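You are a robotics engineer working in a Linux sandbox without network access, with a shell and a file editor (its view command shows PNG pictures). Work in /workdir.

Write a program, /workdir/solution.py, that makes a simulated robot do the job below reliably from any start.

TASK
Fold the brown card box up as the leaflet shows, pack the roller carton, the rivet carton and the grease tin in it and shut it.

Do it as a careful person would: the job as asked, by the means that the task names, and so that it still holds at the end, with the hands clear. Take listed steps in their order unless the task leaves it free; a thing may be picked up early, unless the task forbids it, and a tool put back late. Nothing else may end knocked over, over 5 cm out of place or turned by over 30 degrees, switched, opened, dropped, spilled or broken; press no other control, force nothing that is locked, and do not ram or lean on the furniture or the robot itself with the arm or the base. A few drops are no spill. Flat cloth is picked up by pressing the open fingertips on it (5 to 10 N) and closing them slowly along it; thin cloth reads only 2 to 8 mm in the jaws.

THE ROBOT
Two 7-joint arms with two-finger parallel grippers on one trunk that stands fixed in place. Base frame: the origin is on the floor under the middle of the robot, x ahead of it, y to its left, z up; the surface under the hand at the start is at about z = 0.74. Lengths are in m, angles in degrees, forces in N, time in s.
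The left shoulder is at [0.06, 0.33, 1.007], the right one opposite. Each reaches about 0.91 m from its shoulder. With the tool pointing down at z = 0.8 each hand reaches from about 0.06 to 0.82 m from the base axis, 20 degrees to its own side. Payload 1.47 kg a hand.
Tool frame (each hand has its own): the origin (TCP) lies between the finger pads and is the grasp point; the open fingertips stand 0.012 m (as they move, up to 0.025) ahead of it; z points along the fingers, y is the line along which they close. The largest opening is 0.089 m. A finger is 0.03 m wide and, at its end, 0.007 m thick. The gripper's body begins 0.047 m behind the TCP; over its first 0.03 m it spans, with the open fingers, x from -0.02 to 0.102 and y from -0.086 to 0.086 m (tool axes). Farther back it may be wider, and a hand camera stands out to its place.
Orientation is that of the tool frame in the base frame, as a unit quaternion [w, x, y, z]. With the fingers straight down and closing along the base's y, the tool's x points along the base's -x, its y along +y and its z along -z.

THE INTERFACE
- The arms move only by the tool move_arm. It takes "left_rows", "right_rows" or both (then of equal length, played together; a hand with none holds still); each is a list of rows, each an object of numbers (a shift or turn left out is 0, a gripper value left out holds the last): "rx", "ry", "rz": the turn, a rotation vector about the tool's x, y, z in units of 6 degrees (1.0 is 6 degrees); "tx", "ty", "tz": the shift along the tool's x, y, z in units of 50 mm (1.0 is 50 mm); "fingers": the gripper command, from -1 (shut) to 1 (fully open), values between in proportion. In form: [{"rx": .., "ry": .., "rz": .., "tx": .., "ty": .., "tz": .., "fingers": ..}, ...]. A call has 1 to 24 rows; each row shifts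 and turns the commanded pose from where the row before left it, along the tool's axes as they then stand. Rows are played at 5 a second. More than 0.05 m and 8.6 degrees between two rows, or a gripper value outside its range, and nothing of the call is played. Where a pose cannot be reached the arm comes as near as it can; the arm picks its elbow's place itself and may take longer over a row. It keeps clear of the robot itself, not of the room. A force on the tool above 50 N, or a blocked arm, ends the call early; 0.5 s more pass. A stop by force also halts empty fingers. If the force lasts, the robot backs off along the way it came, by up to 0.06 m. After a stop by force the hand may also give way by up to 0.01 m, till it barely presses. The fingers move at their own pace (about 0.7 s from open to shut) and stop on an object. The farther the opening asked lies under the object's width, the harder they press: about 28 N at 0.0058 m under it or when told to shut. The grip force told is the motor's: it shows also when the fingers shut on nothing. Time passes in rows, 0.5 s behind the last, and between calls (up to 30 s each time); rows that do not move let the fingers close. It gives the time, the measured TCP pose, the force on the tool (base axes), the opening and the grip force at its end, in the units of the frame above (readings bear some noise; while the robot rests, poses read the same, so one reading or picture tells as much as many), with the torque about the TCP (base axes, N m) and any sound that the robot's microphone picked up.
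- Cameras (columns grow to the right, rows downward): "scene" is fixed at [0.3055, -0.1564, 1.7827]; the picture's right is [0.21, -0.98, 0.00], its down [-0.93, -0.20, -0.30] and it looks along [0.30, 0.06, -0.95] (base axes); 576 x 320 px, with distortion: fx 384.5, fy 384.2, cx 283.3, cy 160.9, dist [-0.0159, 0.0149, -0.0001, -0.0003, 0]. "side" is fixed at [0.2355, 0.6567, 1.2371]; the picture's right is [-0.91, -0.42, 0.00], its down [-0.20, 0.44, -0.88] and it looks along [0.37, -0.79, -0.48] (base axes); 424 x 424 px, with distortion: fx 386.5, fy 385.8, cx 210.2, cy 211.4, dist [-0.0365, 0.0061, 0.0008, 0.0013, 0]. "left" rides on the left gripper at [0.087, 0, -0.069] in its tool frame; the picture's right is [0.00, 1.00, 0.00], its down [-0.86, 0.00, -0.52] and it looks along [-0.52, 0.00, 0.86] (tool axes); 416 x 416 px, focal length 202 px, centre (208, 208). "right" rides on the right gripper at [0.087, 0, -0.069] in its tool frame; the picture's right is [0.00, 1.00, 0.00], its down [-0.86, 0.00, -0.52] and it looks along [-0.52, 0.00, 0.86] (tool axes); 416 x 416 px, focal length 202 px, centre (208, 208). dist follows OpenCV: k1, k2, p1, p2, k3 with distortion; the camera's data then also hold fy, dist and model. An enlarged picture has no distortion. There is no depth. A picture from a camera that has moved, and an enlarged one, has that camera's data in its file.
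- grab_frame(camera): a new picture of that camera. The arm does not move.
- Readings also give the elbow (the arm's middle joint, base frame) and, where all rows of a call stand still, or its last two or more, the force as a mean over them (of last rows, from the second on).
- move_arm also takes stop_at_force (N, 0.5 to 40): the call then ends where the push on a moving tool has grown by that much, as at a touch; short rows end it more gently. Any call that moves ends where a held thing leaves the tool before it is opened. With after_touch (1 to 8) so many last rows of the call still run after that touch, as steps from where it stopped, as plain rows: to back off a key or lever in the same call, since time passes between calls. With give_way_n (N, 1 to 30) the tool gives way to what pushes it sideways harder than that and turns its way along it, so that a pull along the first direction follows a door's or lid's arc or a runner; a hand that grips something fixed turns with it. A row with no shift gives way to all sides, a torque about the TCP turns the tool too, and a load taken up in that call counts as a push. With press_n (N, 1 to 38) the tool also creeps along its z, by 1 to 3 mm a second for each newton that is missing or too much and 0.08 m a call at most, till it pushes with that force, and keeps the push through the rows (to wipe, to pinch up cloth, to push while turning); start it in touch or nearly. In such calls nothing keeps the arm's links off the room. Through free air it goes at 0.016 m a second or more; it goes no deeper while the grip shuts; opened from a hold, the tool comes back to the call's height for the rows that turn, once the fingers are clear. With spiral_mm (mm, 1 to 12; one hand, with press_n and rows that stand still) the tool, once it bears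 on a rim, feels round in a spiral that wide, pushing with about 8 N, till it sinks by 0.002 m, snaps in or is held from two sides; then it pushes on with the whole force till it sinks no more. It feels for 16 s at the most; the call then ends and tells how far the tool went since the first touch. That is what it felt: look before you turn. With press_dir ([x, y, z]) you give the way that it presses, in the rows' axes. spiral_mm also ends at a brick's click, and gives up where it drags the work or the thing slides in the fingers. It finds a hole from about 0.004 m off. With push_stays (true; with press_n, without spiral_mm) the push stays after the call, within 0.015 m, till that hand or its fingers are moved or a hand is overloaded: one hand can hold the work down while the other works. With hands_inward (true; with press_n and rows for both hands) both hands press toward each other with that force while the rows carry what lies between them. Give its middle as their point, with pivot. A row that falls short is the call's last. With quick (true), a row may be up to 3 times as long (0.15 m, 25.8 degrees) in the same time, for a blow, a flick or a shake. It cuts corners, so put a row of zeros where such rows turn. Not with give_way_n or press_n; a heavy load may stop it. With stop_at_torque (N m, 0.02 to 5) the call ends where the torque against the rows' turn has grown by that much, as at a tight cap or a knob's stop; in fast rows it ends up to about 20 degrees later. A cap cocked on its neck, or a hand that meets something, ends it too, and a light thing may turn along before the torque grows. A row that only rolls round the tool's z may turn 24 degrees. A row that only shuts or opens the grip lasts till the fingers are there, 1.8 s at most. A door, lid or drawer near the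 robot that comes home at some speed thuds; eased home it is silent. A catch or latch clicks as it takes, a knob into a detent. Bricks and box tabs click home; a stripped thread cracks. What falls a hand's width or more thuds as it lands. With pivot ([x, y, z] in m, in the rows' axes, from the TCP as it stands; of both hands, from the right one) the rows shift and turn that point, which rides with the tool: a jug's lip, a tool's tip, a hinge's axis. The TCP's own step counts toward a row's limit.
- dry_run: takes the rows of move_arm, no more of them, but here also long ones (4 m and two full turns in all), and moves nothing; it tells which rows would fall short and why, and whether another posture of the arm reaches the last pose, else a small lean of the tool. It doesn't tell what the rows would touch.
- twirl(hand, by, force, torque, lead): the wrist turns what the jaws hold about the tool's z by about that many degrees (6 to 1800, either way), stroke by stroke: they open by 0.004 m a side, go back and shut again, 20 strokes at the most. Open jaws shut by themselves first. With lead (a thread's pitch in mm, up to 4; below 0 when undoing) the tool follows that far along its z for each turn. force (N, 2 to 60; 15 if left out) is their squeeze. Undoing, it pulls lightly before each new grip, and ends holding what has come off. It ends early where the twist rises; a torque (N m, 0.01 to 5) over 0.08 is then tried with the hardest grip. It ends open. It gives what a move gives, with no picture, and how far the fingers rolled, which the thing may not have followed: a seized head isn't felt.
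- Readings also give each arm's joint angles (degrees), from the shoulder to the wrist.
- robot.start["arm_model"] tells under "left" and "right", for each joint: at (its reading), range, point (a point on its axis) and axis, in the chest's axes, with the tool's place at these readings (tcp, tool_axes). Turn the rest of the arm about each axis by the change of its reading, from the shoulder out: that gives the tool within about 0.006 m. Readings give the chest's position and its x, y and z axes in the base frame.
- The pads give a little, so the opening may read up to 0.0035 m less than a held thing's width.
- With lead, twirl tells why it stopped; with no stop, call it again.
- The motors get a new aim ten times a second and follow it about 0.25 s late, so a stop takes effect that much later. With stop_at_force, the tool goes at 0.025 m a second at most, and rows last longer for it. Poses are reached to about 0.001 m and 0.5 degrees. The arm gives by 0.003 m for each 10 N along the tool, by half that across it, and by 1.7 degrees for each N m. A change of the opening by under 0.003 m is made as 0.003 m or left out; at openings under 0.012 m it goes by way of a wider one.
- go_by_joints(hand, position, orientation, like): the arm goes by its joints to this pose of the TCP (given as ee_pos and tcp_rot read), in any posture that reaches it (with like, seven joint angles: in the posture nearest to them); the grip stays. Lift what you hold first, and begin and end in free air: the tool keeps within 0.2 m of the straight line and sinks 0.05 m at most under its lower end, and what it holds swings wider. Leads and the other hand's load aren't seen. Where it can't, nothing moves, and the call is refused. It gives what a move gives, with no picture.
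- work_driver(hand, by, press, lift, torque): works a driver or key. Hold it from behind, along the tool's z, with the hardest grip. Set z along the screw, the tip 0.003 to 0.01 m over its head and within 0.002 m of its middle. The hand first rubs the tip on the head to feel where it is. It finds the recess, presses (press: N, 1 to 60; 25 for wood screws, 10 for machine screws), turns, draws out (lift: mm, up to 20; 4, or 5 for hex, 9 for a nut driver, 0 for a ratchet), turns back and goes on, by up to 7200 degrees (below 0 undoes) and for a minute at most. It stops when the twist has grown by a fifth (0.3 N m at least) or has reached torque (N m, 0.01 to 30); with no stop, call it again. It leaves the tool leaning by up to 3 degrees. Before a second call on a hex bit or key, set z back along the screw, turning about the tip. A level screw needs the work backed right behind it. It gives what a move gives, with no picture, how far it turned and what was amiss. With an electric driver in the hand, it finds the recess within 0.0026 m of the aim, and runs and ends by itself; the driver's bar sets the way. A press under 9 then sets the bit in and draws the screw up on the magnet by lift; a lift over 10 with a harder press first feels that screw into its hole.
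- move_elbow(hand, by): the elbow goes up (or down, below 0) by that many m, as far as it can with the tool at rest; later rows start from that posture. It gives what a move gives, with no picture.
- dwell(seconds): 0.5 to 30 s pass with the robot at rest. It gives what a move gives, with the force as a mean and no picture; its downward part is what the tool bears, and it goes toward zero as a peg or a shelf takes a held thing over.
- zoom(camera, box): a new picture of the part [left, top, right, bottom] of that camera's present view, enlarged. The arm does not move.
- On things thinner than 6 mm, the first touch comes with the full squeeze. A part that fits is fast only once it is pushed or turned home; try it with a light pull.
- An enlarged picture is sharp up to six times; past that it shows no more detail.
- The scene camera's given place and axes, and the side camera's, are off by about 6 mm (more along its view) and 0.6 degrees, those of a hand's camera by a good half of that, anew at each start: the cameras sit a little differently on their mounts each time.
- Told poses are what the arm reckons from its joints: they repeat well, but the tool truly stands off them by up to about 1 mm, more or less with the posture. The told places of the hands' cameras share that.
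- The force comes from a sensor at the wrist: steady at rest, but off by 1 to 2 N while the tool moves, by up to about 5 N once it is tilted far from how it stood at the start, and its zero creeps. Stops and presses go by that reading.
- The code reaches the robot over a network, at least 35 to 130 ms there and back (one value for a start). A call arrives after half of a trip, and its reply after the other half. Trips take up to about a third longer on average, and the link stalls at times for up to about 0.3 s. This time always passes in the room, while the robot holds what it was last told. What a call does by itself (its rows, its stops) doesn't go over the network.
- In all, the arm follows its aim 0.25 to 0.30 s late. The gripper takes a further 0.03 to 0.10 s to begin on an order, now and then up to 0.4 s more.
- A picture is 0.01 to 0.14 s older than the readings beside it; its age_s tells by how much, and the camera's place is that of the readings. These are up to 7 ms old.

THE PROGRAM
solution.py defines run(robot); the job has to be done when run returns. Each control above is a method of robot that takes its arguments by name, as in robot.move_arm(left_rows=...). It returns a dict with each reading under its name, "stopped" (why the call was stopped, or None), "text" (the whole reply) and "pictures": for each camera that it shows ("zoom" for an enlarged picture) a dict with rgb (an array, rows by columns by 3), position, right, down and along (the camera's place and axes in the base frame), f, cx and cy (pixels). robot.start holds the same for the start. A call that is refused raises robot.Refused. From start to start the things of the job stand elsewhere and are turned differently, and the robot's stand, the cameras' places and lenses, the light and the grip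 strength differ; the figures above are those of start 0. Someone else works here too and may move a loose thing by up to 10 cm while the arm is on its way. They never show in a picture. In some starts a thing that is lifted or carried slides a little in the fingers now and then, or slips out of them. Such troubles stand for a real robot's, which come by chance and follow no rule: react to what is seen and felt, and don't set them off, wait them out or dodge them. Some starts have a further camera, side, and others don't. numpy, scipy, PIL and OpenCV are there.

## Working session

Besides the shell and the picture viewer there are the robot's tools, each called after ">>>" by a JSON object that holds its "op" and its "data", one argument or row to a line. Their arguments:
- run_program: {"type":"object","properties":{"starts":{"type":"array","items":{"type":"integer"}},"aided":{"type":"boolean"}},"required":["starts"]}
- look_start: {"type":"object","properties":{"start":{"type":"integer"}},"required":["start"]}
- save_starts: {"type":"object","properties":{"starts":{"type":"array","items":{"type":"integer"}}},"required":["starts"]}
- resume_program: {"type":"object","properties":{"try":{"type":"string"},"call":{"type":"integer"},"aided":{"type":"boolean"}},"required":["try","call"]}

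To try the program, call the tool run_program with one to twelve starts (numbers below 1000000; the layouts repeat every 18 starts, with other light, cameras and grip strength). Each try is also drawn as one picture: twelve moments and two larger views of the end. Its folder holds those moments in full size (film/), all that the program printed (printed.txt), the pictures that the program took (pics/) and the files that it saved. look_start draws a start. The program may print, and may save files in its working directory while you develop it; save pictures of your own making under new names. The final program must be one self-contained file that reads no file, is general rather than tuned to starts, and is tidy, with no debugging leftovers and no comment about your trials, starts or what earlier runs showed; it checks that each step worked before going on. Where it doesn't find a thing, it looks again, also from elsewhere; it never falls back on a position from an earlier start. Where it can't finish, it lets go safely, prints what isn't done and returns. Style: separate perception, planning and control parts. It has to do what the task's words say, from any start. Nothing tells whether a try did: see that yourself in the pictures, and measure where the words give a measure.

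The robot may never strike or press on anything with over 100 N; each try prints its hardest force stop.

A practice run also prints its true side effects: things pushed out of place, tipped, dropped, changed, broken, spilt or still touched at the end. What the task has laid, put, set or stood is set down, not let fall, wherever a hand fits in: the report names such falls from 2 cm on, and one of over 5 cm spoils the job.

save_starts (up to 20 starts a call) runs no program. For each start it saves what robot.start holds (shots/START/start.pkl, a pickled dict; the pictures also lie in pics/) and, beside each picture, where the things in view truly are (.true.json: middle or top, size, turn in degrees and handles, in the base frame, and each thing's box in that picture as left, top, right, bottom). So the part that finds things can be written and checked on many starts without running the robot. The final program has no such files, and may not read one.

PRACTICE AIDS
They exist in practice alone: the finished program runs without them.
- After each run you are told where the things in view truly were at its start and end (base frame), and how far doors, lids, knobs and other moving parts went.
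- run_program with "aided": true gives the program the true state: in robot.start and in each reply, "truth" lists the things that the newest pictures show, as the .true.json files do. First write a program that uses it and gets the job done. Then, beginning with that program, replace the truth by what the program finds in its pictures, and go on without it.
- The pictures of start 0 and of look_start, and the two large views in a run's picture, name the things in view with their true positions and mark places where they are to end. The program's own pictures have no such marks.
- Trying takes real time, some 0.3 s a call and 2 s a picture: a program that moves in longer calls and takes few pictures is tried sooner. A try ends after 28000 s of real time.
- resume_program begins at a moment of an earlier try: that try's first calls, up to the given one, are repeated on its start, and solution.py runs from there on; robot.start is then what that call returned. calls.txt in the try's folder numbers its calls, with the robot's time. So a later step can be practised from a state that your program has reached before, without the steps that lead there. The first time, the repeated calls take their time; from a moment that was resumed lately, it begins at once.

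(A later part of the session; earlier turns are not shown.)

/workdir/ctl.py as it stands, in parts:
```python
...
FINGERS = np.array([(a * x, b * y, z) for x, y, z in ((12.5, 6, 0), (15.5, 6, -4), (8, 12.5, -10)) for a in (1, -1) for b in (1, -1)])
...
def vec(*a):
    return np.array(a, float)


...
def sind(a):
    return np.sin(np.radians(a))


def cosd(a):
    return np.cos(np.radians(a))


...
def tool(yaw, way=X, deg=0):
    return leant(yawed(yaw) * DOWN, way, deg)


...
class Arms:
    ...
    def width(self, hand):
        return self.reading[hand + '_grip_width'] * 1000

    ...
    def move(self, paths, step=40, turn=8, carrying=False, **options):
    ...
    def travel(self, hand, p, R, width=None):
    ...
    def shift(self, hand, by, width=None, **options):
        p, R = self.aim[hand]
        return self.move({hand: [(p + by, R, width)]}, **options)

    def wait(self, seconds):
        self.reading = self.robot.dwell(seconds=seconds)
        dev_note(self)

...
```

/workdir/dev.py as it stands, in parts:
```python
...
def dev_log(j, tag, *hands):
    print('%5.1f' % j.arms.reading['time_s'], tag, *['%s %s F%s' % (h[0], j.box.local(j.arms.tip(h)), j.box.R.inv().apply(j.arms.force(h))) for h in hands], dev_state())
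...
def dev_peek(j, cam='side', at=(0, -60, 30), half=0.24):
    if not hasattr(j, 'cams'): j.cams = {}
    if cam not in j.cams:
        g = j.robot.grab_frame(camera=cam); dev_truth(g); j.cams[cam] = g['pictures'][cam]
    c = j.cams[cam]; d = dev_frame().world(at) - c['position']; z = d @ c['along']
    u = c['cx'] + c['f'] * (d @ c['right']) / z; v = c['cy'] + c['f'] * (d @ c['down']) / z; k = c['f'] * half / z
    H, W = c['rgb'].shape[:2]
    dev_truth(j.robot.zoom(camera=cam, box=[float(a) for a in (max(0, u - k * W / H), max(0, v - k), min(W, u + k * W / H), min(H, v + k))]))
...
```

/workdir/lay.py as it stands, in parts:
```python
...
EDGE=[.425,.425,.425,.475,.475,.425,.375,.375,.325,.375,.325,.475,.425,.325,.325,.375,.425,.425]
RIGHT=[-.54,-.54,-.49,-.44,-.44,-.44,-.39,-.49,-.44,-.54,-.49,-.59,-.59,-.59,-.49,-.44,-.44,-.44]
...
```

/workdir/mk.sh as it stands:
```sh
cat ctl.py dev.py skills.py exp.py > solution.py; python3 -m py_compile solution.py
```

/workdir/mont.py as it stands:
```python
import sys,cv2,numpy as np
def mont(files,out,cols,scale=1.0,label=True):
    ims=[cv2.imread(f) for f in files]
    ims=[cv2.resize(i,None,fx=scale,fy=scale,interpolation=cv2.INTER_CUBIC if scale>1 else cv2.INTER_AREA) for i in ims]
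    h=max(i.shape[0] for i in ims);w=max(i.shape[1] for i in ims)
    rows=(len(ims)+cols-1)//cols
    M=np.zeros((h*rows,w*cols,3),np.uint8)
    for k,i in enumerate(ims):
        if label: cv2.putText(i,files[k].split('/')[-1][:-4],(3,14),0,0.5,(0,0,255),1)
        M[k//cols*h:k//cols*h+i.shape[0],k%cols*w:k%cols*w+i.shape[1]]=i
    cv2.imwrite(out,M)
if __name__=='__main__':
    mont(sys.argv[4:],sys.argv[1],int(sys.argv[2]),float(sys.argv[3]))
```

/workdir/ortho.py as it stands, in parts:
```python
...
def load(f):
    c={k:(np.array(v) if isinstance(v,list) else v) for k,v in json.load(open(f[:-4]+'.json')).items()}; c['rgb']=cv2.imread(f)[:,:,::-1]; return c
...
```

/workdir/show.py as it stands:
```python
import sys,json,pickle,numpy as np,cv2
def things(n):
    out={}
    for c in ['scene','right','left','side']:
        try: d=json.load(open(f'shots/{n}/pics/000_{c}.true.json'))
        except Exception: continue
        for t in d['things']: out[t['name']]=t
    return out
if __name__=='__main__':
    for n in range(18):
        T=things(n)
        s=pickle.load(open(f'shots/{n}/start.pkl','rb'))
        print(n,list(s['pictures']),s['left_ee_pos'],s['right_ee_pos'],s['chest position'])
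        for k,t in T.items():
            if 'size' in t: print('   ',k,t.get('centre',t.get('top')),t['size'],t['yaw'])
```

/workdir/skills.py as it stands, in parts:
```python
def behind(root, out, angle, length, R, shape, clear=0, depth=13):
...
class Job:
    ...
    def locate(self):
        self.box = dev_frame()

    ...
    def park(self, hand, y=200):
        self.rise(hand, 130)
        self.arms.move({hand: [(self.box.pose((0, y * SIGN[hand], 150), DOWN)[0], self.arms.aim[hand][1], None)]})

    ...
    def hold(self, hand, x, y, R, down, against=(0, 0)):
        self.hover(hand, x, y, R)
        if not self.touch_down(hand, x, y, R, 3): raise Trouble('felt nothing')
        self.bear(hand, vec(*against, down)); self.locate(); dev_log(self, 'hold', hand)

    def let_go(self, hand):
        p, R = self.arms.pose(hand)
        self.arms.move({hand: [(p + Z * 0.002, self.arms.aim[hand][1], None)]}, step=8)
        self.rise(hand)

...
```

View /workdir/v/m.png

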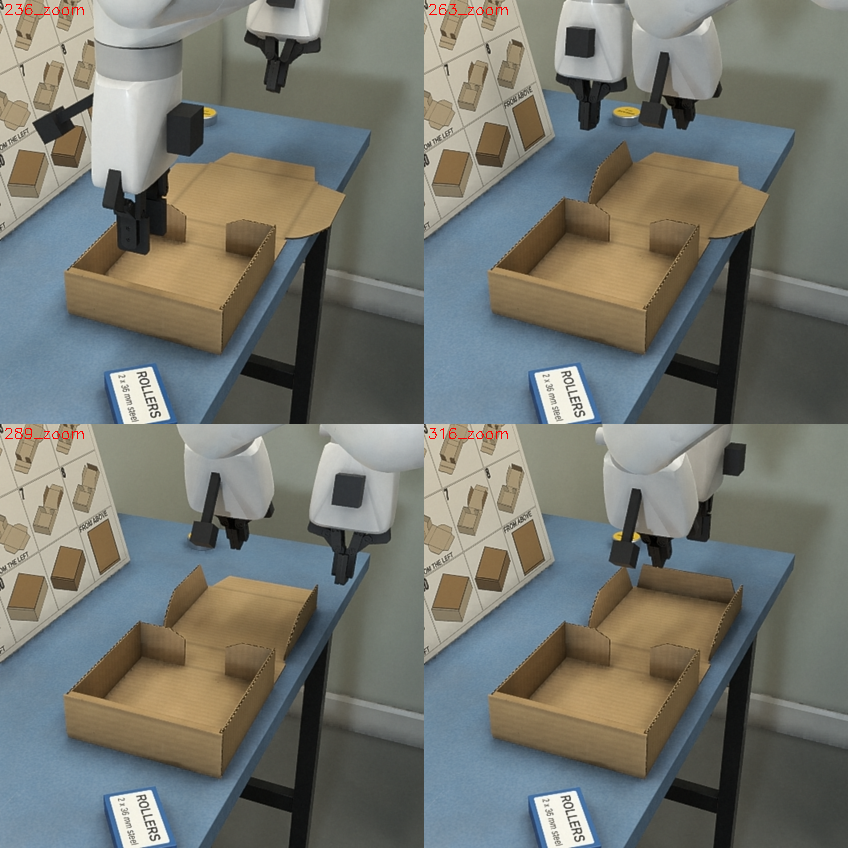

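```bash
cd /workdir; python3 - <<'E'
s=open('skills.py').read()
s+='''
    def lid_pose(self, angle, R, clear=0, depth=25):
        root, length = (vec(0, -91.7, 1.5), 225.8) if angle < 90 else (vec(0, -91.7, 54.4), 172.9)
        return self.box.pose(behind(root, -Y, angle, length, R, R.apply(FINGERS), clear, depth), R)

    def raise_back(self):
        hand, holder = 'right', 'left'
        self.park(hand, 300)
        self.hold(holder, 0, 25, tool(-90, Y, 22), 14)
        def pose(wall, width, back=0):
            R = tool(180, Y, 11 + 0.6 * wall)
            return self.box.pose(vec(0, -91.7 - 225.8 * cosd(wall), 1.5 + 225.8 * sind(wall)) + R.apply(-Z) * (18 + back), R, width)
        self.arms.travel(hand, *pose(0, 40, 75))
        self.arms.move({hand: [pose(0, 40)]}, step=20)
        self.arms.move({hand: [pose(0, w) for w in (30, 20, 10, 0, 0, 0)]}); dev_log(self, 'grip w%.1f' % self.arms.width(hand), hand)
        for part in ((3, 6, 9, 12), (16, 20, 24), (30, 36, 42)):
            self.arms.move({hand: [pose(a, 0) for a in part]}, step=8); dev_log(self, 'wall%d' % part[-1], hand)
        self.arms.wait(4)
        self.arms.move({hand: [pose(32, 0), pose(23, 0)] + [pose(23, w) for w in (15, 30, 40, 40)]}, step=10)
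        self.arms.move({hand: [pose(23, 40, 55)]}, step=20)
        dev_peek(self, at=(0, -120, 60), half=0.24); dev_log(self, 'raised', hand)
        R = tool(180, -Y, 8)
        p, _, _ = self.lid_pose(15, R, 10)
        self.arms.travel(hand, p + Z * 0.13, R, 0)
        self.arms.move({hand: [self.lid_pose(15, R, 10)]}, step=20)
        for part in ((22, 30, 40, 50), (60, 70, 80, 90), (98, 106, 114), (122, 130)):
            self.arms.move({hand: [self.lid_pose(a, R) for a in part]}, step=12); dev_log(self, 'lid%d' % part[-1], hand)
        dev_peek(self, at=(0, -60, 90), half=0.24)
        self.arms.wait(6)
        self.arms.move({hand: [self.lid_pose(a, R) for a in (120, 110, 100, 90, 80, 70, 60)] + [self.lid_pose(60, R, 10)]}, step=20)
        self.arms.shift(hand, Z * 0.08)
        self.let_go(holder); dev_peek(self, at=(0, -60, 90), half=0.24); self.locate(); dev_log(self, 'rest')
'''
open('skills.py','w').write(s)
E
cat > exp.py <<'E'
def run(robot):
    j=Job(robot)
    j.raise_back()
E
sh mk.sh
```

```text
(no output)
```

>>> {"op": "resume_program", "data": {
  "try": "038_start0",
  "call": 267,
  "aided": true
}}

```text
start 0: the program ran to its end; ended at 614 s after 33 calls; force stops 0; side effects: none; picture: runs/039_start0/film.png
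truly, at the start (base frame, m): brown card box middle [0.591, -0.059, 0.741], turned -176.0 degrees; roller carton middle [0.48, 0.193, 0.75], turned 129.0 degrees; brown card box inside top [0.591, -0.061, 0.743], turned -176.0 degrees; rivet carton middle [0.772, 0.164, 0.748], turned 171.0 degrees; grease tin middle [0.692, -0.465, 0.748], turned -8.0 degrees; brown card box right back ear middle [0.487, -0.185, 0.741], turned to 0.0 degrees (shut 90.0, open 0.0); brown card box right front ear middle [0.469, 0.05, 0.741], turned to -0.0 degrees (shut 90.0, open 0.0); brown card box inner wall middle [0.577, 0.118, 0.741], turned to -0.0 degrees (shut 90.0, open 0.0); brown card box right side middle [0.478, -0.068, 0.741], turned to 0.0 degrees (shut 90.0, open 0.0); brown card box wall top middle [0.58, 0.089, 0.741], turned to -0.0 degrees (shut 90.0, open 0.0); brown card box front wall middle [0.582, 0.059, 0.741], turned to -0.0 degrees (shut 90.0, open 0.0); brown card box right lid wing middle [0.506, -0.301, 0.741], turned to 0.0 degrees (shut 90.0, open 0.0); brown card box back wall middle [0.599, -0.177, 0.741], turned to -0.0 degrees (shut 90.0, open 0.0); brown card box lid middle [0.608, -0.29, 0.741], turned to 0.0 degrees (shut 90.0, open 0.0); brown card box left front ear middle [0.695, 0.066, 0.741], turned to -0.0 degrees (shut 90.0, open 0.0); brown card box left back ear middle [0.712, -0.168, 0.741], turned to 0.0 degrees (shut 90.0, open 0.0)
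truly, at the end (base frame, m): brown card box middle [0.53, -0.002, 0.741], turned -179.0 degrees; roller carton middle [0.48, 0.193, 0.75], turned 129.0 degrees; brown card box inside top [0.53, -0.003, 0.743], turned -179.0 degrees; rivet carton middle [0.772, 0.164, 0.748], turned 171.0 degrees; grease tin middle [0.692, -0.465, 0.748], turned -8.0 degrees; brown card box wall top middle [0.529, 0.087, 0.795], turned to 84.5 degrees (shut 90.0, open 0.0); brown card box inner wall middle [0.529, 0.083, 0.769], turned to 94.6 degrees (shut 90.0, open 0.0); brown card box front wall middle [0.528, 0.09, 0.768], turned to 89.5 degrees (shut 90.0, open 0.0); brown card box left front ear middle [0.585, 0.088, 0.768], turned to 89.6 degrees (shut 90.0, open 0.0); brown card box left side middle [0.616, 0.0, 0.768], turned to 90.6 degrees (shut 90.0, open 0.0); brown card box right side middle [0.444, -0.003, 0.768], turned to 90.9 degrees (shut 90.0, open 0.0); brown card box left back ear middle [0.589, -0.089, 0.768], turned to 89.7 degrees (shut 90.0, open 0.0); brown card box right back ear middle [0.475, -0.092, 0.768], turned to 88.4 degrees (shut 90.0, open 0.0); brown card box back wall middle [0.532, -0.119, 0.747], turned to 10.9 degrees (shut 90.0, open 0.0); brown card box lid flap middle [0.536, -0.307, 0.802], turned to 103.1 degrees (shut 90.0, open 0.0); brown card box right lid wing middle [0.451, -0.232, 0.788], turned to 86.4 degrees (shut 90.0, open 0.0)
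truly, parts that move: brown card box right back ear turns from 90 (shut) to 0 (open) degrees: 0 at the start, 0 to 88.6 on the way, 88.4 at the end; brown card box right front ear turns from 90 (shut) to 0 (open) degrees: -0 at the start, -0 to 89.9 on the way, 89.6 at the end; brown card box inner wall turns from 90 (shut) to 0 (open) degrees: -0 at the start, -0 to 97.1 on the way, 94.6 at the end; brown card box right side turns from 90 (shut) to 0 (open) degrees: 0 at the start, 0 to 91.1 on the way, 90.9 at the end; brown card box wall top turns from 90 (shut) to 0 (open) degrees: -0 at the start, -0 to 84.5 on the way, 84.5 at the end; brown card box front wall turns from 90 (shut) to 0 (open) degrees: -0 at the start, -0 to 90.3 on the way, 89.5 at the end; brown card box right lid wing turns from 90 (shut) to 0 (open) degrees: 0 at the start, -0.2 to 145.8 on the way, 86.4 at the end; brown card box back wall turns from 90 (shut) to 0 (open) degrees: -0 at the start, -0.1 to 11.3 on the way, 10.9 at the end
561.9 hold l [ 0.3 25.4  7.9] F[-0.4 -0.4 14.7] box 531 -2 1 y1 t0 near91 far91 nfe90 ffe90 nbe88 fbe90 fw90 wt84 iw95 flap103
567.8 grip w2.7 r [   0.3 -312.9   20.5] F[0.1 2.3 2.8] box 531 -2 1 y1 t0 near91 far91 nfe90 ffe90 fw90 wt84 iw95 flap101 nw86 fwing82
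570.1 wall12 r [   0.2 -306.    65.6] F[ 1.2  1.9 -1.5] box 531 -2 1 y1 t0 near91 far91 nfe90 ffe90 fw90 wt84 iw95 lid5 flap95 nw86 fwing82
571.9 wall24 r [  -0.1 -288.7  109.7] F[ 1.6  3.2 -2.9] box 531 -2 1 y1 t0 near91 far91 nfe90 ffe90 fw90 wt84 iw95 lid10 flap89 nw86 fwing82
574.4 wall42 r [  -0.6 -248.5  166.4] F[ 1.   1.2 -3.1] box 531 -2 1 y1 t0 near91 far91 nfe90 ffe90 fw90 wt84 iw95 lid10 flap82 nw86 fwing82
583.9 raised r [  -0.1 -268.4  156.2] F[ 0.6 -0.2 -0.9] box 531 -2 1 y1 t0 near91 far91 nfe90 ffe90 nbe88 fbe90 fw90 wt84 iw95 bw7 flap91
592.5 lid50 r [   0.6 -246.2  146.7] F[-0.3  0.3 -1.2] box 531 -2 1 y1 t0 near91 far91 nfe90 ffe90 nbe88 fbe90 fw90 wt84 iw95 flap103
596.4 lid90 r [   0.2 -103.4  189.8] F[ 0.4  0.4 -0.6] box 531 -2 1 y1 t0 near91 far91 nfe90 ffe90 nbe88 fbe90 fw90 wt84 iw95 bw11 nw86
598.2 lid114 r [  0.6 -43.  178.2] F[-0.  -0.2 -0.4] box 531 -2 1 y1 t0 near91 far91 nfe90 ffe90 nbe88 fbe90 fw90 wt84 iw95 bw11 nw86
599.7 lid130 r [  0.7  -2.3 167.2] F[ 0.   0.2 -0.5] box 531 -2 1 y1 t0 near91 far91 nfe90 ffe90 nbe88 fbe90 fw90 wt84 iw95 bw11
613.4 rest box 530 -2 1 y1 t0 near91 far91 nfe90 ffe90 nbe88 fbe90 fw90 wt84 iw95 bw11 flap103
```

```bash
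cd /workdir; python3 - <<'E'
s=open('skills.py').read()
s=s.replace("for part in ((3, 6, 9, 12), (16, 20, 24), (30, 36, 42)):","for part in ((3, 6, 9, 12, 16, 20, 24), (30, 36, 42, 48, 55)):")
s=s.replace("[pose(32, 0), pose(23, 0)] + [pose(23, w) for w in (15, 30, 40, 40)]}, step=10)\n        self.arms.move({hand: [pose(23, 40, 55)]}","[pose(a, 0) for a in (45, 35, 25, 18)] + [pose(18, w) for w in (15, 30, 40, 40)]}, step=15)\n        self.arms.move({hand: [pose(18, 40, 55)]}")
a=s.index("        R = tool(180, -Y, 8)\n"); b=s.index("        self.arms.shift(hand, Z * 0.08)")
s=s[:a]+'''        pose = lambda a, clear=0: self.lid_pose(a, tool(180, -Y, np.interp(a, [25, 80], [30, 5])), clear)
        p, R, _ = pose(7, 18)
        self.arms.shift(hand, self.box.R.apply(vec(0, -0.06, 0.03)))
        self.arms.travel(hand, p + self.box.R.apply(vec(0, -0.01, 0.12)), R, 0)
        self.arms.move({hand: [pose(7, 18), pose(7)]}, step=20); dev_peek(self, at=(0, -120, 60), half=0.24); dev_log(self, 'under', hand)
        for part in ((14, 22, 30, 40, 50), (60, 70, 80, 90), (98, 106, 114), (122, 130)):
            self.arms.move({hand: [pose(a) for a in part]}, step=12); dev_peek(self, at=(0, -60, 90), half=0.24); dev_log(self, 'lid%d' % part[-1], hand)
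        self.arms.wait(6)
        self.arms.move({hand: [pose(a) for a in (120, 110, 100, 90, 80, 70, 60, 50)] + [pose(50, 10)]}, step=20)
'''+s[b:]
open('skills.py','w').write(s)
E
sh mk.sh
```

```text
(no output)
```

>>> {"op": "resume_program", "data": {
  "try": "038_start0",
  "call": 267,
  "aided": true
}}

```text
start 0: the program ran to its end; ended at 619 s after 37 calls; force stops 0; side effects: none; picture: runs/040_start0/film.png
truly, at the start (base frame, m): brown card box middle [0.591, -0.059, 0.741], turned -176.0 degrees; roller carton middle [0.48, 0.193, 0.75], turned 129.0 degrees; brown card box inside top [0.591, -0.061, 0.743], turned -176.0 degrees; rivet carton middle [0.772, 0.164, 0.748], turned 171.0 degrees; grease tin middle [0.692, -0.465, 0.748], turned -8.0 degrees; brown card box right back ear middle [0.487, -0.185, 0.741], turned to 0.0 degrees (shut 90.0, open 0.0); brown card box right front ear middle [0.469, 0.05, 0.741], turned to -0.0 degrees (shut 90.0, open 0.0); brown card box inner wall middle [0.577, 0.118, 0.741], turned to -0.0 degrees (shut 90.0, open 0.0); brown card box right side middle [0.478, -0.068, 0.741], turned to 0.0 degrees (shut 90.0, open 0.0); brown card box wall top middle [0.58, 0.089, 0.741], turned to -0.0 degrees (shut 90.0, open 0.0); brown card box front wall middle [0.582, 0.059, 0.741], turned to -0.0 degrees (shut 90.0, open 0.0); brown card box right lid wing middle [0.506, -0.301, 0.741], turned to 0.0 degrees (shut 90.0, open 0.0); brown card box back wall middle [0.599, -0.177, 0.741], turned to -0.0 degrees (shut 90.0, open 0.0); brown card box lid middle [0.608, -0.29, 0.741], turned to 0.0 degrees (shut 90.0, open 0.0); brown card box left front ear middle [0.695, 0.066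, 0.741], turned to -0.0 degrees (shut 90.0, open 0.0); brown card box left back ear middle [0.712, -0.168, 0.741], turned to 0.0 degrees (shut 90.0, open 0.0)
truly, at the end (base frame, m): brown card box middle [0.53, -0.002, 0.741], turned -179.0 degrees; roller carton middle [0.48, 0.193, 0.75], turned 129.0 degrees; brown card box inside top [0.53, -0.003, 0.743], turned -179.0 degrees; rivet carton middle [0.772, 0.164, 0.748], turned 171.0 degrees; grease tin middle [0.692, -0.465, 0.748], turned -8.0 degrees; brown card box lid flap middle [0.534, -0.195, 0.936], turned to 99.3 degrees (shut 90.0, open 0.0); brown card box wall top middle [0.529, 0.087, 0.795], turned to 84.6 degrees (shut 90.0, open 0.0); brown card box inner wall middle [0.529, 0.083, 0.769], turned to 94.6 degrees (shut 90.0, open 0.0); brown card box front wall middle [0.528, 0.09, 0.768], turned to 89.5 degrees (shut 90.0, open 0.0); brown card box left front ear middle [0.585, 0.088, 0.768], turned to 89.6 degrees (shut 90.0, open 0.0); brown card box left side middle [0.617, 0.0, 0.768], turned to 90.6 degrees (shut 90.0, open 0.0); brown card box right side middle [0.444, -0.003, 0.768], turned to 90.9 degrees (shut 90.0, open 0.0); brown card box lid middle [0.534, -0.174, 0.853], turned to 18.5 degrees (shut 90.0, open 0.0); brown card box left back ear middle [0.589, -0.089, 0.768], turned to 90.0 degrees (shut 90.0, open 0.0); brown card box right back ear middle [0.475, -0.091, 0.768], turned to 88.7 degrees (shut 90.0, open 0.0); brown card box right lid wing middle [0.45, -0.159, 0.866], turned to 86.3 degrees (shut 90.0, open 0.0)
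truly, parts that move: brown card box right back ear turns from 90 (shut) to 0 (open) degrees: 0 at the start, 0 to 90 on the way, 88.7 at the end; brown card box right front ear turns from 90 (shut) to 0 (open) degrees: -0 at the start, -0 to -0 on the way, -0 at the end; brown card box inner wall turns from 90 (shut) to 0 (open) degrees: -0 at the start, -0 to 94.8 on the way, 94.6 at the end; brown card box right side turns from 90 (shut) to 0 (open) degrees: 0 at the start, 0 to 91 on the way, 90.9 at the end; brown card box wall top turns from 90 (shut) to 0 (open) degrees: -0 at the start, -0 to 84.6 on the way, 84.6 at the end; brown card box front wall turns from 90 (shut) to 0 (open) degrees: -0 at the start, -0 to 89.5 on the way, 89.5 at the end; brown card box right lid wing turns from 90 (shut) to 0 (open) degrees: 0 at the start, 0 to 86.5 on the way, 86.3 at the end; brown card box back wall turns from 90 (shut) to 0 (open) degrees: -0 at the start, -0 to 90.5 on the way, 42.5 at the end
561.9 hold l [ 0.3 25.4  7.9] F[-0.4 -0.4 14.7] box 531 -2 1 y1 t0 near91 far91 nbe88 fbe90 fw90 wt84 iw95 flap103 nw86 fwing82
567.8 grip w2.7 r [   0.3 -312.9   20.5] F[0.1 2.3 2.8] box 531 -2 1 y1 t0 near91 far91 nbe88 fbe90 fw90 wt84 iw95 flap101 nw86 fwing82
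571.3 wall24 r [  -0.5 -289.2  109.2] F[ 1.5  2.5 -3. ] box 531 -2 1 y1 t0 near91 far91 nbe88 fbe90 fw90 wt84 iw95 lid10 flap89 nw86 fwing82
575.3 wall55 r [  -0.8 -208.5  200. ] F[ 2.2  1.1 -4. ] box 530 -3 2 y1 t0 near91 far91 nbe88 fbe90 fw90 wt84 iw95 lid10 flap76 nw86 fwing82
585.4 raised r [  -0.2 -279.   139.5] F[ 0.8 -0.  -1.4] box 531 -2 1 y1 t0 near91 far91 nbe88 fbe90 fw90 wt84 iw95 flap94 nw86 fwing82
592.0 under r [   0.  -314.5    5. ] F[-0.1  0.4 -0.5] box 531 -2 1 y1 t0 near91 far91 nbe88 fbe90 fw90 wt84 iw95 flap99 nw86 fwing82
596.0 lid50 r [   0.2 -241.5  146.2] F[-0.2 -0.6 -0.3] box 531 -2 1 y1 t0 near91 far91 nbe88 fbe90 fw90 wt84 iw95 lid8 flap99 nw86 fwing82
599.9 lid90 r [   0.1 -104.8  190.5] F[-0.3 -0.4 -0.7] box 531 -2 1 y1 t0 near91 far91 fbe90 fw90 wt84 iw95 bw83 lid10 flap99 nw86 fwing82
601.8 lid114 r [  0.4 -44.  178.4] F[-0.2 -1.1 -0.8] box 531 -2 1 y1 t0 near91 far91 nbe90 fw90 wt84 iw95 bw90 lid24 flap99 nw86 fwing82
603.4 lid130 r [  0.2  -3.3 167.4] F[ 0.2 -1.   0.6] box 531 -2 1 y1 t0 near91 far91 nbe90 fw90 wt84 iw95 bw90 lid39 flap99 nw86 fwing82
618.4 rest box 530 -2 1 y1 t0 near91 far91 nbe89 fbe90 fw90 wt85 iw95 lid18 flap99 nw86 fwing82
```

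```bash
cd /workdir; tail -1 runs/040_start0/calls.txt; python3 mont.py v/m.png 3 0.8 $(ls runs/040_start0/pics/*zoom.png | tail -6)
```

```text
304 618.5 s zoom
```

View /workdir/v/m.png

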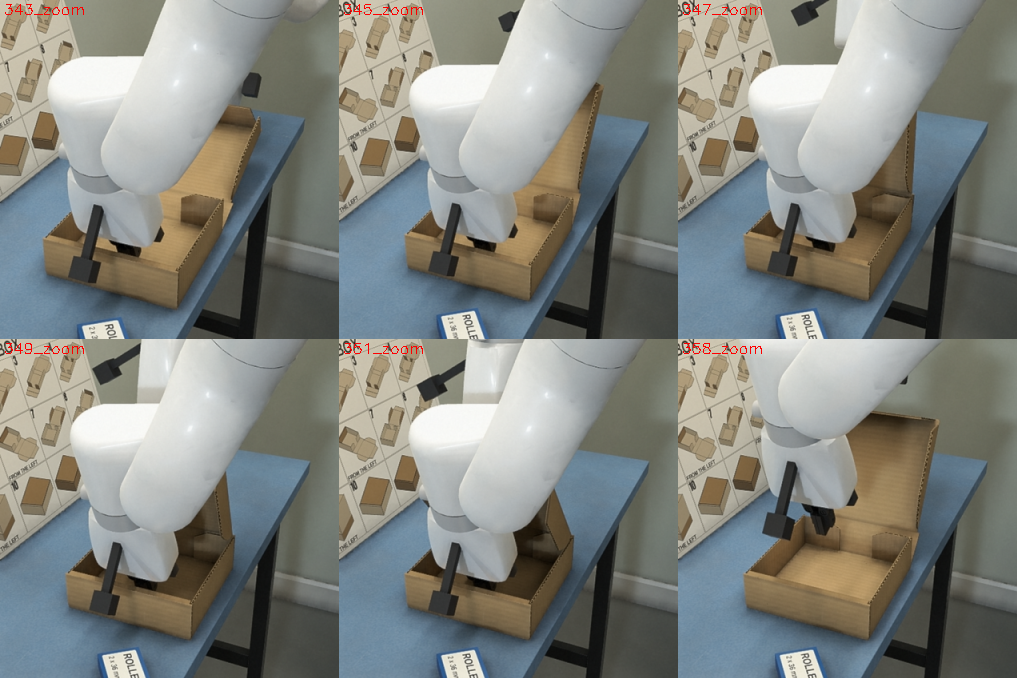

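```bash
cd /workdir; cat lay.py | head -30; python3 - <<'E'
import numpy as np, pickle
from show import things
for n in range(18):
    T=things(n); s=pickle.load(open(f'shots/{n}/start.pkl','rb'))
    b=T['brown card box']; o='%2d %s box %.3f %.3f %4.0f |'%(n,'S' if 'side' in s['pictures'] else '-',*b['centre'][:2],(b['yaw']+360)%360-180)
    for k,sh in (('roller carton',.33),('rivet carton',.33),('grease tin',-.33)):
        if k not in T: o+=' %s missing|'%k; continue
        t=T[k]; c=t['centre']; d=np.array([c[0]-.06,c[1]-sh]); az=np.degrees(np.arctan2(d[1],d[0]))
        o+=' %.2f %5.2f r%.2f long-az %4.0f |'%(c[0],c[1],np.hypot(*d),(t['yaw']-az+90)%180-90)
    print(o, [k for k in T if not any(w in k for w in ('box','carton','tin'))])
E
```

```text
from show import *
EDGE=[.425,.425,.425,.475,.475,.425,.375,.375,.325,.375,.325,.475,.425,.325,.325,.375,.425,.425]
RIGHT=[-.54,-.54,-.49,-.44,-.44,-.44,-.39,-.49,-.44,-.54,-.49,-.59,-.59,-.59,-.49,-.44,-.44,-.44]
def rect(c,sx,sy,yaw):
    a=np.radians(yaw);R=np.array([[np.cos(a),-np.sin(a)],[np.sin(a),np.cos(a)]]); return np.array([[1,1],[1,-1],[-1,-1],[-1,1]])*[sx/2,sy/2]@R.T+c[:2]
H=[(83,201),(87,147),(128,147),(139.6,128),(139.6,-128),(128,-147),(85,-147),(125.5,-201),(125.5,-295),(82,-315),(66,-362)]
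OUT=np.array(H+[(-x,y) for x,y in H[::-1]])/1000
if __name__=='__main__':
  tiles=[]
  for n in range(18):
    T=things(n); im=np.full((260,440,3),255,np.uint8)
    f=lambda P:np.stack([(0.55-P[:,1])*360,(0.97-P[:,0])*360],1).astype(np.int32)
    cv2.polylines(im,[f(np.array([[EDGE[n],RIGHT[n]],[EDGE[n]+.48,RIGHT[n]],[EDGE[n]+.48,RIGHT[n]+.84],[EDGE[n],RIGHT[n]+.84]]))],True,(200,150,0),1)
    b=T['brown card box']; a=np.radians(b['yaw']+180);R=np.array([[np.cos(a),-np.sin(a)],[np.sin(a),np.cos(a)]])
    cv2.polylines(im,[f(OUT@R.T+b['centre'][:2])],True,(50,100,160),1)
    cv2.polylines(im,[f(OUT+[min(EDGE[n]+.095,.545),b['centre'][1]])],True,(0,200,0),1)
    s=''
    for k,col in(('roller carton',(255,0,0)),('rivet carton',(0,0,255)),('grease tin',(0,180,220)),('leaflet',(0,0,0))):
        if k in T:
            t=T[k]; sz=t.get('size',[.42,.02]); 
            if k=='leaflet': sz=[.42,.12]
            cv2.polylines(im,[f(rect(np.array(t['centre']),sz[0],sz[1],t['yaw']))],True,col,1); s+=' %s %.0f %.0f'%(k[:3],(t['centre'][0]-EDGE[n])*1000,(t['centre'][1]-RIGHT[n])*1000)
    print(n,'box %.0f %.0f'%((b['centre'][0]-EDGE[n])*1000,(b['centre'][1]-RIGHT[n])*1000),s)
    for y in(.33,-.33): cv2.circle(im,tuple(map(int,f(np.array([[.06,y]]))[0])),int(.71*360),(200,200,200),1)
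    cv2.putText(im,str(n),(5,25),0,.8,(0,0,255),2); tiles.append(im)
  tiles+=[tiles[0]*0]*2
  cv2.imwrite('v/a.png',np.vstack([np.hstack(tiles[i:i+4]) for i in range(0,20,4)]))
 0 S box 0.591 -0.059    4 | 0.48  0.19 r0.44 long-az  -33 | 0.77  0.16 r0.73 long-az    4 | 0.69 -0.47 r0.65 long-az    4 | []
 1 S box 0.563 -0.026  -10 | 0.57  0.24 r0.52 long-az   22 | 0.47  0.25 r0.42 long-az  -10 | 0.74 -0.48 r0.70 long-az   61 | []
 2 S box 0.586 -0.012  -18 | 0.55  0.32 r0.49 long-az   88 | 0.71  0.25 r0.66 long-az   56 | 0.55 -0.42 r0.50 long-az  -15 | ['leaflet']
 3 S box 0.653 0.030  -16 | 0.59  0.37 r0.53 long-az   67 | 0.76  0.27 r0.70 long-az   -4 | 0.60 -0.39 r0.54 long-az   -4 | []
 4 S box 0.616 0.007  -13 | 0.71  0.33 r0.65 long-az   22 | 0.56  0.28 r0.50 long-az  -21 | 0.64 -0.38 r0.58 long-az  -54 | []
 5 S box 0.597 0.117    6 | 0.75  0.33 r0.69 long-az  -77 | 0.66  0.37 r0.60 long-az  -18 | 0.74 -0.35 r0.68 long-az   29 | []
 6 S box 0.522 0.143  -20 | 0.46  0.44 r0.41 long-az   53 | 0.56  0.41 r0.51 long-az   -7 | 0.67 -0.23 r0.62 long-az  -35 | ['leaflet']
 7 S box 0.548 -0.013  -11 | 0.55  0.27 r0.49 long-az   85 | 0.69  0.27 r0.64 long-az   59 | 0.46 -0.44 r0.41 long-az  -29 | []
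 8 S box 0.499 0.029  -16 | 0.41  0.33 r0.35 long-az   42 | 0.61  0.32 r0.55 long-az   42 | 0.57 -0.37 r0.51 long-az   65 | []
 9 S box 0.555 -0.036    7 | 0.45  0.21 r0.41 long-az    2 | 0.67  0.21 r0.62 long-az  -70 | 0.50 -0.50 r0.47 long-az   89 | []
10 S box 0.452 -0.034  -16 | 0.38  0.21 r0.34 long-az  -64 | 0.55  0.23 r0.49 long-az  -63 | 0.49 -0.43 r0.44 long-az   32 | []
11 S box 0.639 -0.128    3 | 0.75  0.17 r0.71 long-az   54 | 0.56  0.15 r0.54 long-az   74 | 0.58 -0.56 r0.57 long-az   39 | []
12 S box 0.614 -0.085   -1 | 0.60  0.17 r0.56 long-az   78 | 0.77  0.14 r0.74 long-az  -26 | 0.51 -0.52 r0.49 long-az  -19 | []
13 S box 0.482 -0.109   -5 | 0.38  0.12 r0.38 long-az  -41 | 0.64  0.12 r0.61 long-az  -20 | 0.40 -0.56 r0.41 long-az   22 | []
14 S box 0.466 -0.020   -1 | 0.49  0.24 r0.44 long-az  -39 | 0.60  0.21 r0.56 long-az   16 | 0.57 -0.47 r0.53 long-az    6 | []
15 S box 0.542 0.094   -9 | 0.76  0.26 r0.70 long-az   72 | 0.47  0.35 r0.41 long-az  -54 | 0.50 -0.33 r0.44 long-az    1 | ['leaflet']
16 S box 0.544 0.086    2 | 0.49  0.38 r0.44 long-az   71 | 0.76  0.30 r0.70 long-az   54 | 0.55 -0.37 r0.49 long-az    5 | ['green tray']
17 S box 0.564 0.074   -7 | 0.49  0.35 r0.43 long-az   29 | 0.68  0.38 r0.62 long-az  -29 | 0.60 -0.34 r0.55 long-az  -30 | []
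```

```bash
cd /workdir; python3 - <<'E'
from lay import *
for n in (2,6,15):
    T=things(n); print(n, EDGE[n], RIGHT[n], T['leaflet'])
E
python3 mont.py v/m.png 3 0.8 shots/8/pics/000_side.png shots/10/pics/000_side.png shots/13/pics/000_side.png shots/14/pics/000_side.png shots/6/pics/000_side.png shots/11/pics/000_side.png; python3 mont.py v/b.png 2 1 shots/8/pics/000_scene.png shots/10/pics/000_scene.png shots/13/pics/000_scene.png shots/6/pics/000_scene.png; cat ortho.py
```

```text
2 0.425 -0.49 {'name': 'leaflet', 'centre': [0.825, -0.031, 0.887], 'size': [0.42, 0.126, 0.293], 'yaw': -93.0, 'tilt': 0, 'foot_top_z': [0.74, 1.033], 'box': [23, 100, 164, 270]}
6 0.375 -0.39 {'name': 'leaflet', 'centre': [0.784, 0.025, 0.887], 'size': [0.42, 0.126, 0.293], 'yaw': -90.0, 'tilt': 0, 'foot_top_z': [0.74, 1.033], 'box': [11, 74, 173, 261]}
15 0.375 -0.44 {'name': 'leaflet', 'centre': [0.784, -0.025, 0.887], 'size': [0.42, 0.126, 0.293], 'yaw': -90.0, 'tilt': 0, 'foot_top_z': [0.74, 1.033], 'box': [79, 102, 231, 262]}
import json,cv2,numpy as np
def load(f):
    c={k:(np.array(v) if isinstance(v,list) else v) for k,v in json.load(open(f[:-4]+'.json')).items()}; c['rgb']=cv2.imread(f)[:,:,::-1]; return c
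def project(c,P):
    d=P-c['position']; z=d@c['along']; x=d@c['right']/z; y=d@c['down']/z
    if 'dist' in c:
        k1,k2,p1,p2,k3=c['dist']; r=x*x+y*y; s=1+k1*r+k2*r*r+k3*r**3
        x,y=x*s+2*p1*x*y+p2*(r+2*x*x),y*s+p1*(r+2*y*y)+2*p2*x*y
    return np.stack([c['cx']+c['f']*x,c['cy']+c.get('fy',c['f'])*y],-1)
def ortho(c,o,yaw,xr,yr,res,z):
    X,Y=np.meshgrid(np.arange(xr[1],xr[0],-res),np.arange(yr[1],yr[0],-res),indexing='ij')
    a=np.radians(yaw); P=np.stack([o[0]+X*np.cos(a)-Y*np.sin(a),o[1]+X*np.sin(a)+Y*np.cos(a),X*0+z],-1)
    uv=project(c,P).astype(np.float32)
    return cv2.remap(np.ascontiguousarray(c['rgb']),uv[...,0]-0.5,uv[...,1]-0.5,cv2.INTER_CUBIC)
if __name__=='__main__':
    ims=[ortho(load(f'runs/002_start0/pics/{k}_zoom.png'),(0.591,-0.059),4.1,(-0.16,0.16),(-0.39,0.23),0.0004,0.743) for k in('017','018')]
    M=ims[1].copy(); j=int((0.23+0.1)/0.0004); M[:,j:]=ims[0][:,j:]
    M=np.ascontiguousarray(M[:,:,::-1])
    for x in range(-150,151,50):
        for y in range(-350,201,50):
            u=int((230-y)/0.4);v=int((160-x)/0.4); cv2.drawMarker(M,(u,v),(0,0,255),0,8,1)
            if x==-150: cv2.putText(M,str(y),(u-15,v+18),0,0.5,(0,0,255),1)
            if y==200: cv2.putText(M,str(x),(u-55,v+5),0,0.5,(0,0,255),1)
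    cv2.imwrite('v/a.png',M)
```

View /workdir/v/m.png

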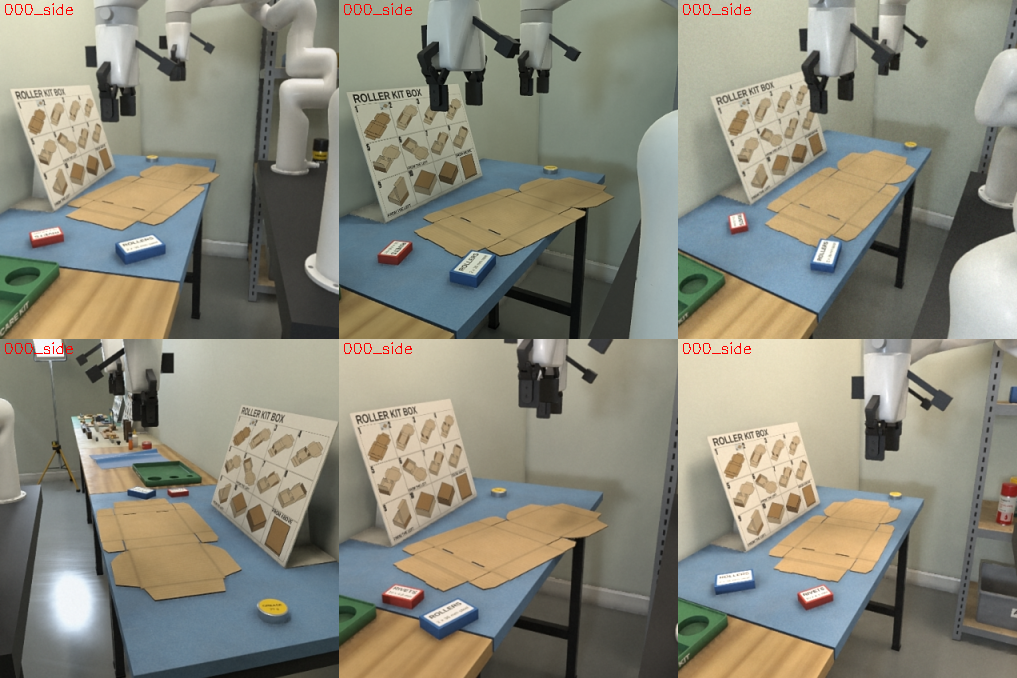

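View /workdir/v/b.png

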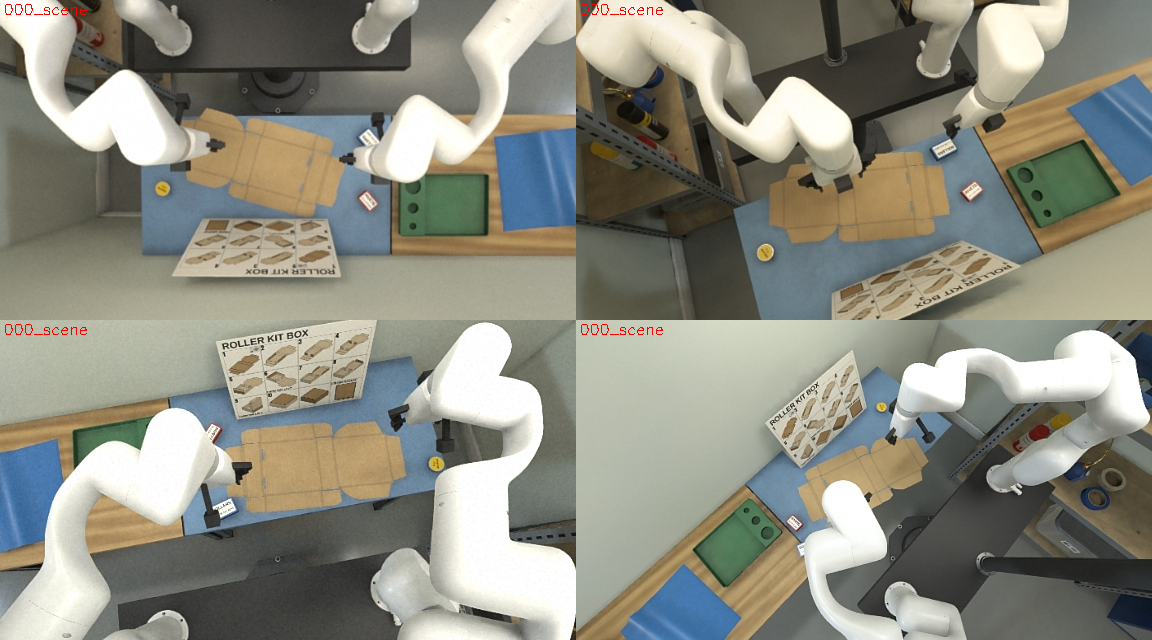

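```bash
cd /workdir; cat v/ik.py; cat v/ik2.py; cat v/clear.py; awk 'NR%6==0' runs/032_start0/joints.txt | cut -c1-170 | head -30
```

```text
import sys; sys.path.insert(0,'.')
exec(open('ctl.py').read()); exec(open('dev.py').read())
import time
C={h:Chain(DEV_START,h) for h in SHOULDER}
print(C['left'].forward(vec(2.7, 36.2, 32.0, 115.4, 4.6, 20.5, 114.2))[0], C['right'].forward(vec(-42.3, 65.3, 88.5, 86.3, 131.4, -75.4, -49.5))[0])
for bx,by in ((0.42,-0.1),(0.54,-0.1),(0.42,0.1),(0.54,0.1)):
    B=Frame(bx,by,0); print(bx,by)
    for n,h,t,R in [('holdL','left',(0,-25,3),tool(-90,Y,25)),('holdR','right',(0,-40,3),tool(90,-Y,25)),('far','right',(150,-25,0),leant(tool(90,-Y,10),-X,3)),('near','right',(-150,-25,-15),leant(tool(90,-Y,10),-X,25)),('ffe','left',(135,115,7),tool(0,Y,13)),('nfe','left',(-135,115,7),tool(0,Y,13)),('fbe','right',(135,-115,7),tool(180,-Y,13)),('nbe','right',(-135,-115,7),tool(180,-Y,13)),('front','left',(0,215,0),tool(0,-Y,3)),('strad','left',(0,100,40),tool(0,Y,28))]:
        t0=time.time(); p,RR,_=B.pose(t,R); q,m=C[h].posture(p,RR); p2,_,_=B.pose(vec(*t[:2],110),R); q2,m2=C[h].posture(p2,RR); print('  %-6s'%n,q.round(),'%.1f'%m, q2.round(),'%.1f'%m2, '%.2f'%(time.time()-t0))
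import sys; sys.path.insert(0,'.')
exec(open('ctl.py').read()); exec(open('dev.py').read())
C={h:Chain(DEV_START,h) for h in SHOULDER}
for bx,by in ((0.5,-0.15),(0.54,-0.15),(0.5,0.05),(0.54,0.05)):
    B=Frame(bx,by,0); print(bx,by)
    for n,h,t,R in [('up','left',(0,88,20),tool(180)),('t20','left',(20,88,20),tool(180,-X,20)),('t42','left',(45,88,20),tool(180,-X,42)),('t42f','left',(-45,88,20),tool(0,X,42))]:
        p,RR,_=B.pose(t,R); q,m=C[h].posture(p,RR); print('  %-6s'%n,q.round(),'%.1f'%m)
import sys; sys.path.insert(0,'.')
exec(open('ctl.py').read()); exec(open('dev.py').read()); exec(open('skills.py').read())
from scipy.spatial import cKDTree
def cloud():
    P=[]
    for h in np.arange(0,300,4.):
        y=np.interp(h,[0,9,10,40,45,57,62,175,176,255,260],[6,6,12.5,12.5,17,27,51,48,37,37,47]); x=np.interp(h,[0,70,71,175,255,260],[15.5,14,25,37,37,47])
        for a in np.radians(np.arange(0,360,6)):
            e=1 if h>175 else 0.4
            P.append((x*np.sign(np.cos(a))*abs(np.cos(a))**e,y*np.sign(np.sin(a))*abs(np.sin(a))**e,-h))
    P+=[(x,y,-h) for x in range(78,112,6) for y in (-16,0,16) for h in range(88,126,6)]+[(x,0,-np.interp(x,[37,80],[145,112])) for x in range(37,80,5)]+[(0,y,-190) for y in (40,47,54)]
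    return np.array(P)
C=cloud()
def gap(t1,R1,t2,R2):
    return cKDTree(R1.apply(C)+t1).query(R2.apply(C)+t2)[0].min()
if __name__=='__main__':
    for hx,hl,pl,po,dy in [(0,25,10,0,0),(0,25,10,15,0),(0,25,20,0,0),(-20,25,20,0,0),(-20,25,20,0,10),(-20,25,15,12,10),(-20,28,20,10,0),(-25,25,25,0,0)]:
        print(hx,hl,pl,po,dy,'%.0f'%gap(vec(hx,dy,9),tool(-90,Y,hl),vec(57,0,22),leant(tool(90,-Y,pl),X,po)), 'wing %.0f'%gap(vec(hx,dy,9),tool(-90,Y,hl),vec(48,0,13),leant(tool(90,-Y,pl),X,po)))
    print('ears',gap(vec(0,-45,8),tool(90,-Y,22),vec(50,55,8),tool(180,Y,13)))
    print('strad',gap(vec(0,-40,8),tool(90,-Y,25),vec(0,72,20),tool(180)))
    for l in (20,30,40): print('lift',l,gap(vec(0,-40,8),tool(90,-Y,25),vec(0,120,55),tool(180,-Y,l)))
  17.8 l [ 26.  40.   4.  97.  17.  36. 111.] p[587. -12. 770.] r [  5.  20.   0. 106.   6.  53.  88.] p[ 605. -261.  874.] [0.211, -0.316, 1.2631]
  30.2 l [ 31.  16.   6. 112.  16.  44. 115.] p[487. -33. 893.] r [  6.  -2.  -1. 135.   7.  46.  91.] p[ 481. -281.  875.] [0.1039, -0.3269, 1.3009]
  39.5 l [ 29.  35.  12. 108.  31.  25. 100.] p[510. -89. 778.] r [ 15.  45.   4.  87.   9.  42. 100.] p[ 673. -109.  767.] [0.296, -0.264, 1.176]
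  50.6 l [ 28.  36.  14. 108.  33.  23.  98.] p[509. -88. 771.] r [ 15.  40.   4.  93.   9.  40. 100.] p[ 660. -110.  784.] [0.2812, -0.2672, 1.196]
  69.0 l [ 28.  36.  14. 108.  33.  23.  98.] p[510. -88. 771.] r [  5.  29.  13. 112.  25.  36.  85.] p[ 583. -114.  794.] [0.246, -0.301, 1.237]
  84.3 l [ 28.  36.  14. 108.  33.  23.  98.] p[510. -88. 771.] r [  5.  30.  13. 113.  26.  34.  85.] p[ 577. -114.  784.] [0.2481, -0.3001, 1.2358]
  93.1 l [ 19.  10.   5. 118.  32.  45.  92.] p[521.  53. 914.] r [ 16.  35.   2.  85.  10.  58. 102.] p[ 655. -108.  875.] [0.262, -0.2709, 1.2179]
 102.7 l [ 28.  39.  10. 103.  31.  28. 100.] p[534. -86. 771.] r [ 32.   8.   2. 149.  26.  22. 100.] p[ 370. -107.  762.] [0.1371, -0.2798, 1.2899]
 115.8 l [ 28.  38.  12. 105.  32.  24.  98.] p[534. -86. 771.] r [ 31.   5.  -0. 144.  20.  31. 104.] p[ 392. -108.  797.] [0.1259, -0.2909, 1.295]
 130.4 l [ 28.  38.  12. 104.  32.  24.  98.] p[534. -86. 771.] r [ 22.  14.   0. 135.  43.  31.  74.] p[ 463. -114.  788.] [0.172, -0.2829, 1.2791]
 147.6 l [ 28.  38.  12. 104.  32.  24.  98.] p[535. -86. 771.] r [ 31.  -6.  -0. 147.  16.  35. 106.] p[ 391. -111.  849.] [0.0799, -0.319, 1.3042]
 155.2 l [ 18.   8.   3. 120.  32.  47.  90.] p[520.  81. 914.] r [ 13.  10.   3. 124.  31.  44.  83.] p[ 524. -132.  871.] [0.1611, -0.303, 1.286]
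 169.1 l [26. 38.  7. 99. 12. 37. 23.] p[570. -17. 773.] r [ 12.  23.   6. 125.  39.  31.  72.] p[ 522. -132.  770.] [0.2169, -0.2899, 1.257]
 193.3 l [ 38.  26.   0. 120.  21.  27.  21.] p[471. -18. 772.] r [ 12.  23.   6. 126.  39.  31.  72.] p[ 522. -132.  770.] [0.2169, -0.2899, 1.257]
 201.4 l [ 28.   9.  -4. 117.  16.  50.  15.] p[519.  82. 914.] r [ 14.   8.   2. 123.  29.  48.  85.] p[ 521. -132.  894.] [0.15, -0.306, 1.29]
 211.9 l [ 26.  32.   8. 113.  33.  26.  96.] p[521. -25. 771.] r [ 4. 33.  6. 92. 12. 54.  1.] p[ 658. -196.  849.] [0.2629, -0.311, 1.224]
 231.2 l [ 26.  32.   8. 113.  33.  26.  96.] p[521. -25. 771.] r [ 22.   2.  -3. 154.  33.  23. -12.] p[ 390. -200.  772.] [0.1191, -0.3091, 1.298]
 251.8 l [ 26.  32.   8. 113.  33.  26.  96.] p[521. -25. 771.] r [ 26.   7.   3. 140.  -1.  33. 119.] p[ 422. -130.  799.] [0.1368, -0.2901, 1.2919]
 261.6 l [ 26.  32.   8. 113.  33.  26.  96.] p[521. -25. 771.] r [ 20.  30.  -1.  88.   0.  62. 108.] p[ 634. -127.  894.] [0.2432, -0.2639, 1.2329]
 271.0 l [ 21.  30.   1. 111.  -5.  40.  26.] p[562. 138. 771.] r [ 17.   5.  -2. 120.   0.  55. 103.] p[ 524. -209.  914.] [0.1349, -0.309, 1.294]
 280.3 l [ 21.  30.   1. 111.  -5.  39.  27.] p[562. 138. 765.] r [ 11.  24.   6. 123.  44.  31.  68.] p[ 534. -129.  770.] [0.2248, -0.291, 1.252]
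 295.9 l [ 21.  25.   1. 111.  -4.  45.  26.] p[561. 138. 812.] r [ 11.  24.   6. 123.  44.  31.  68.] p[ 534. -130.  770.] [0.2248, -0.291, 1.252]
 316.2 l [ 22.  15.   4. 117.  -1.  49.  27.] p[518. 112. 860.] r [ 11.  24.   6. 123.  44.  31.  68.] p[ 535. -129.  770.] [0.2248, -0.291, 1.252]
 333.4 l [ 36.  32.   0.  98. -17.  62.  47.] p[519.  51. 812.] r [ 11.  25.   6. 123.  44.  31.  68.] p[ 535. -129.  770.] [0.2248, -0.291, 1.252]
 343.8 l [ 20.  25.  10. 118.  43.  30.  -6.] p[520.   6. 804.] r [ 11.  25.   6. 123.  44.  31.  68.] p[ 535. -129.  770.] [0.2248, -0.291, 1.252]
 354.9 l [ 42.  31.  -8. 106.   6.  42.  32.] p[521.   8. 785.] r [ 11.  25.   6. 123.  44.  31.  68.] p[ 535. -128.  770.] [0.2248, -0.291, 1.252]
```

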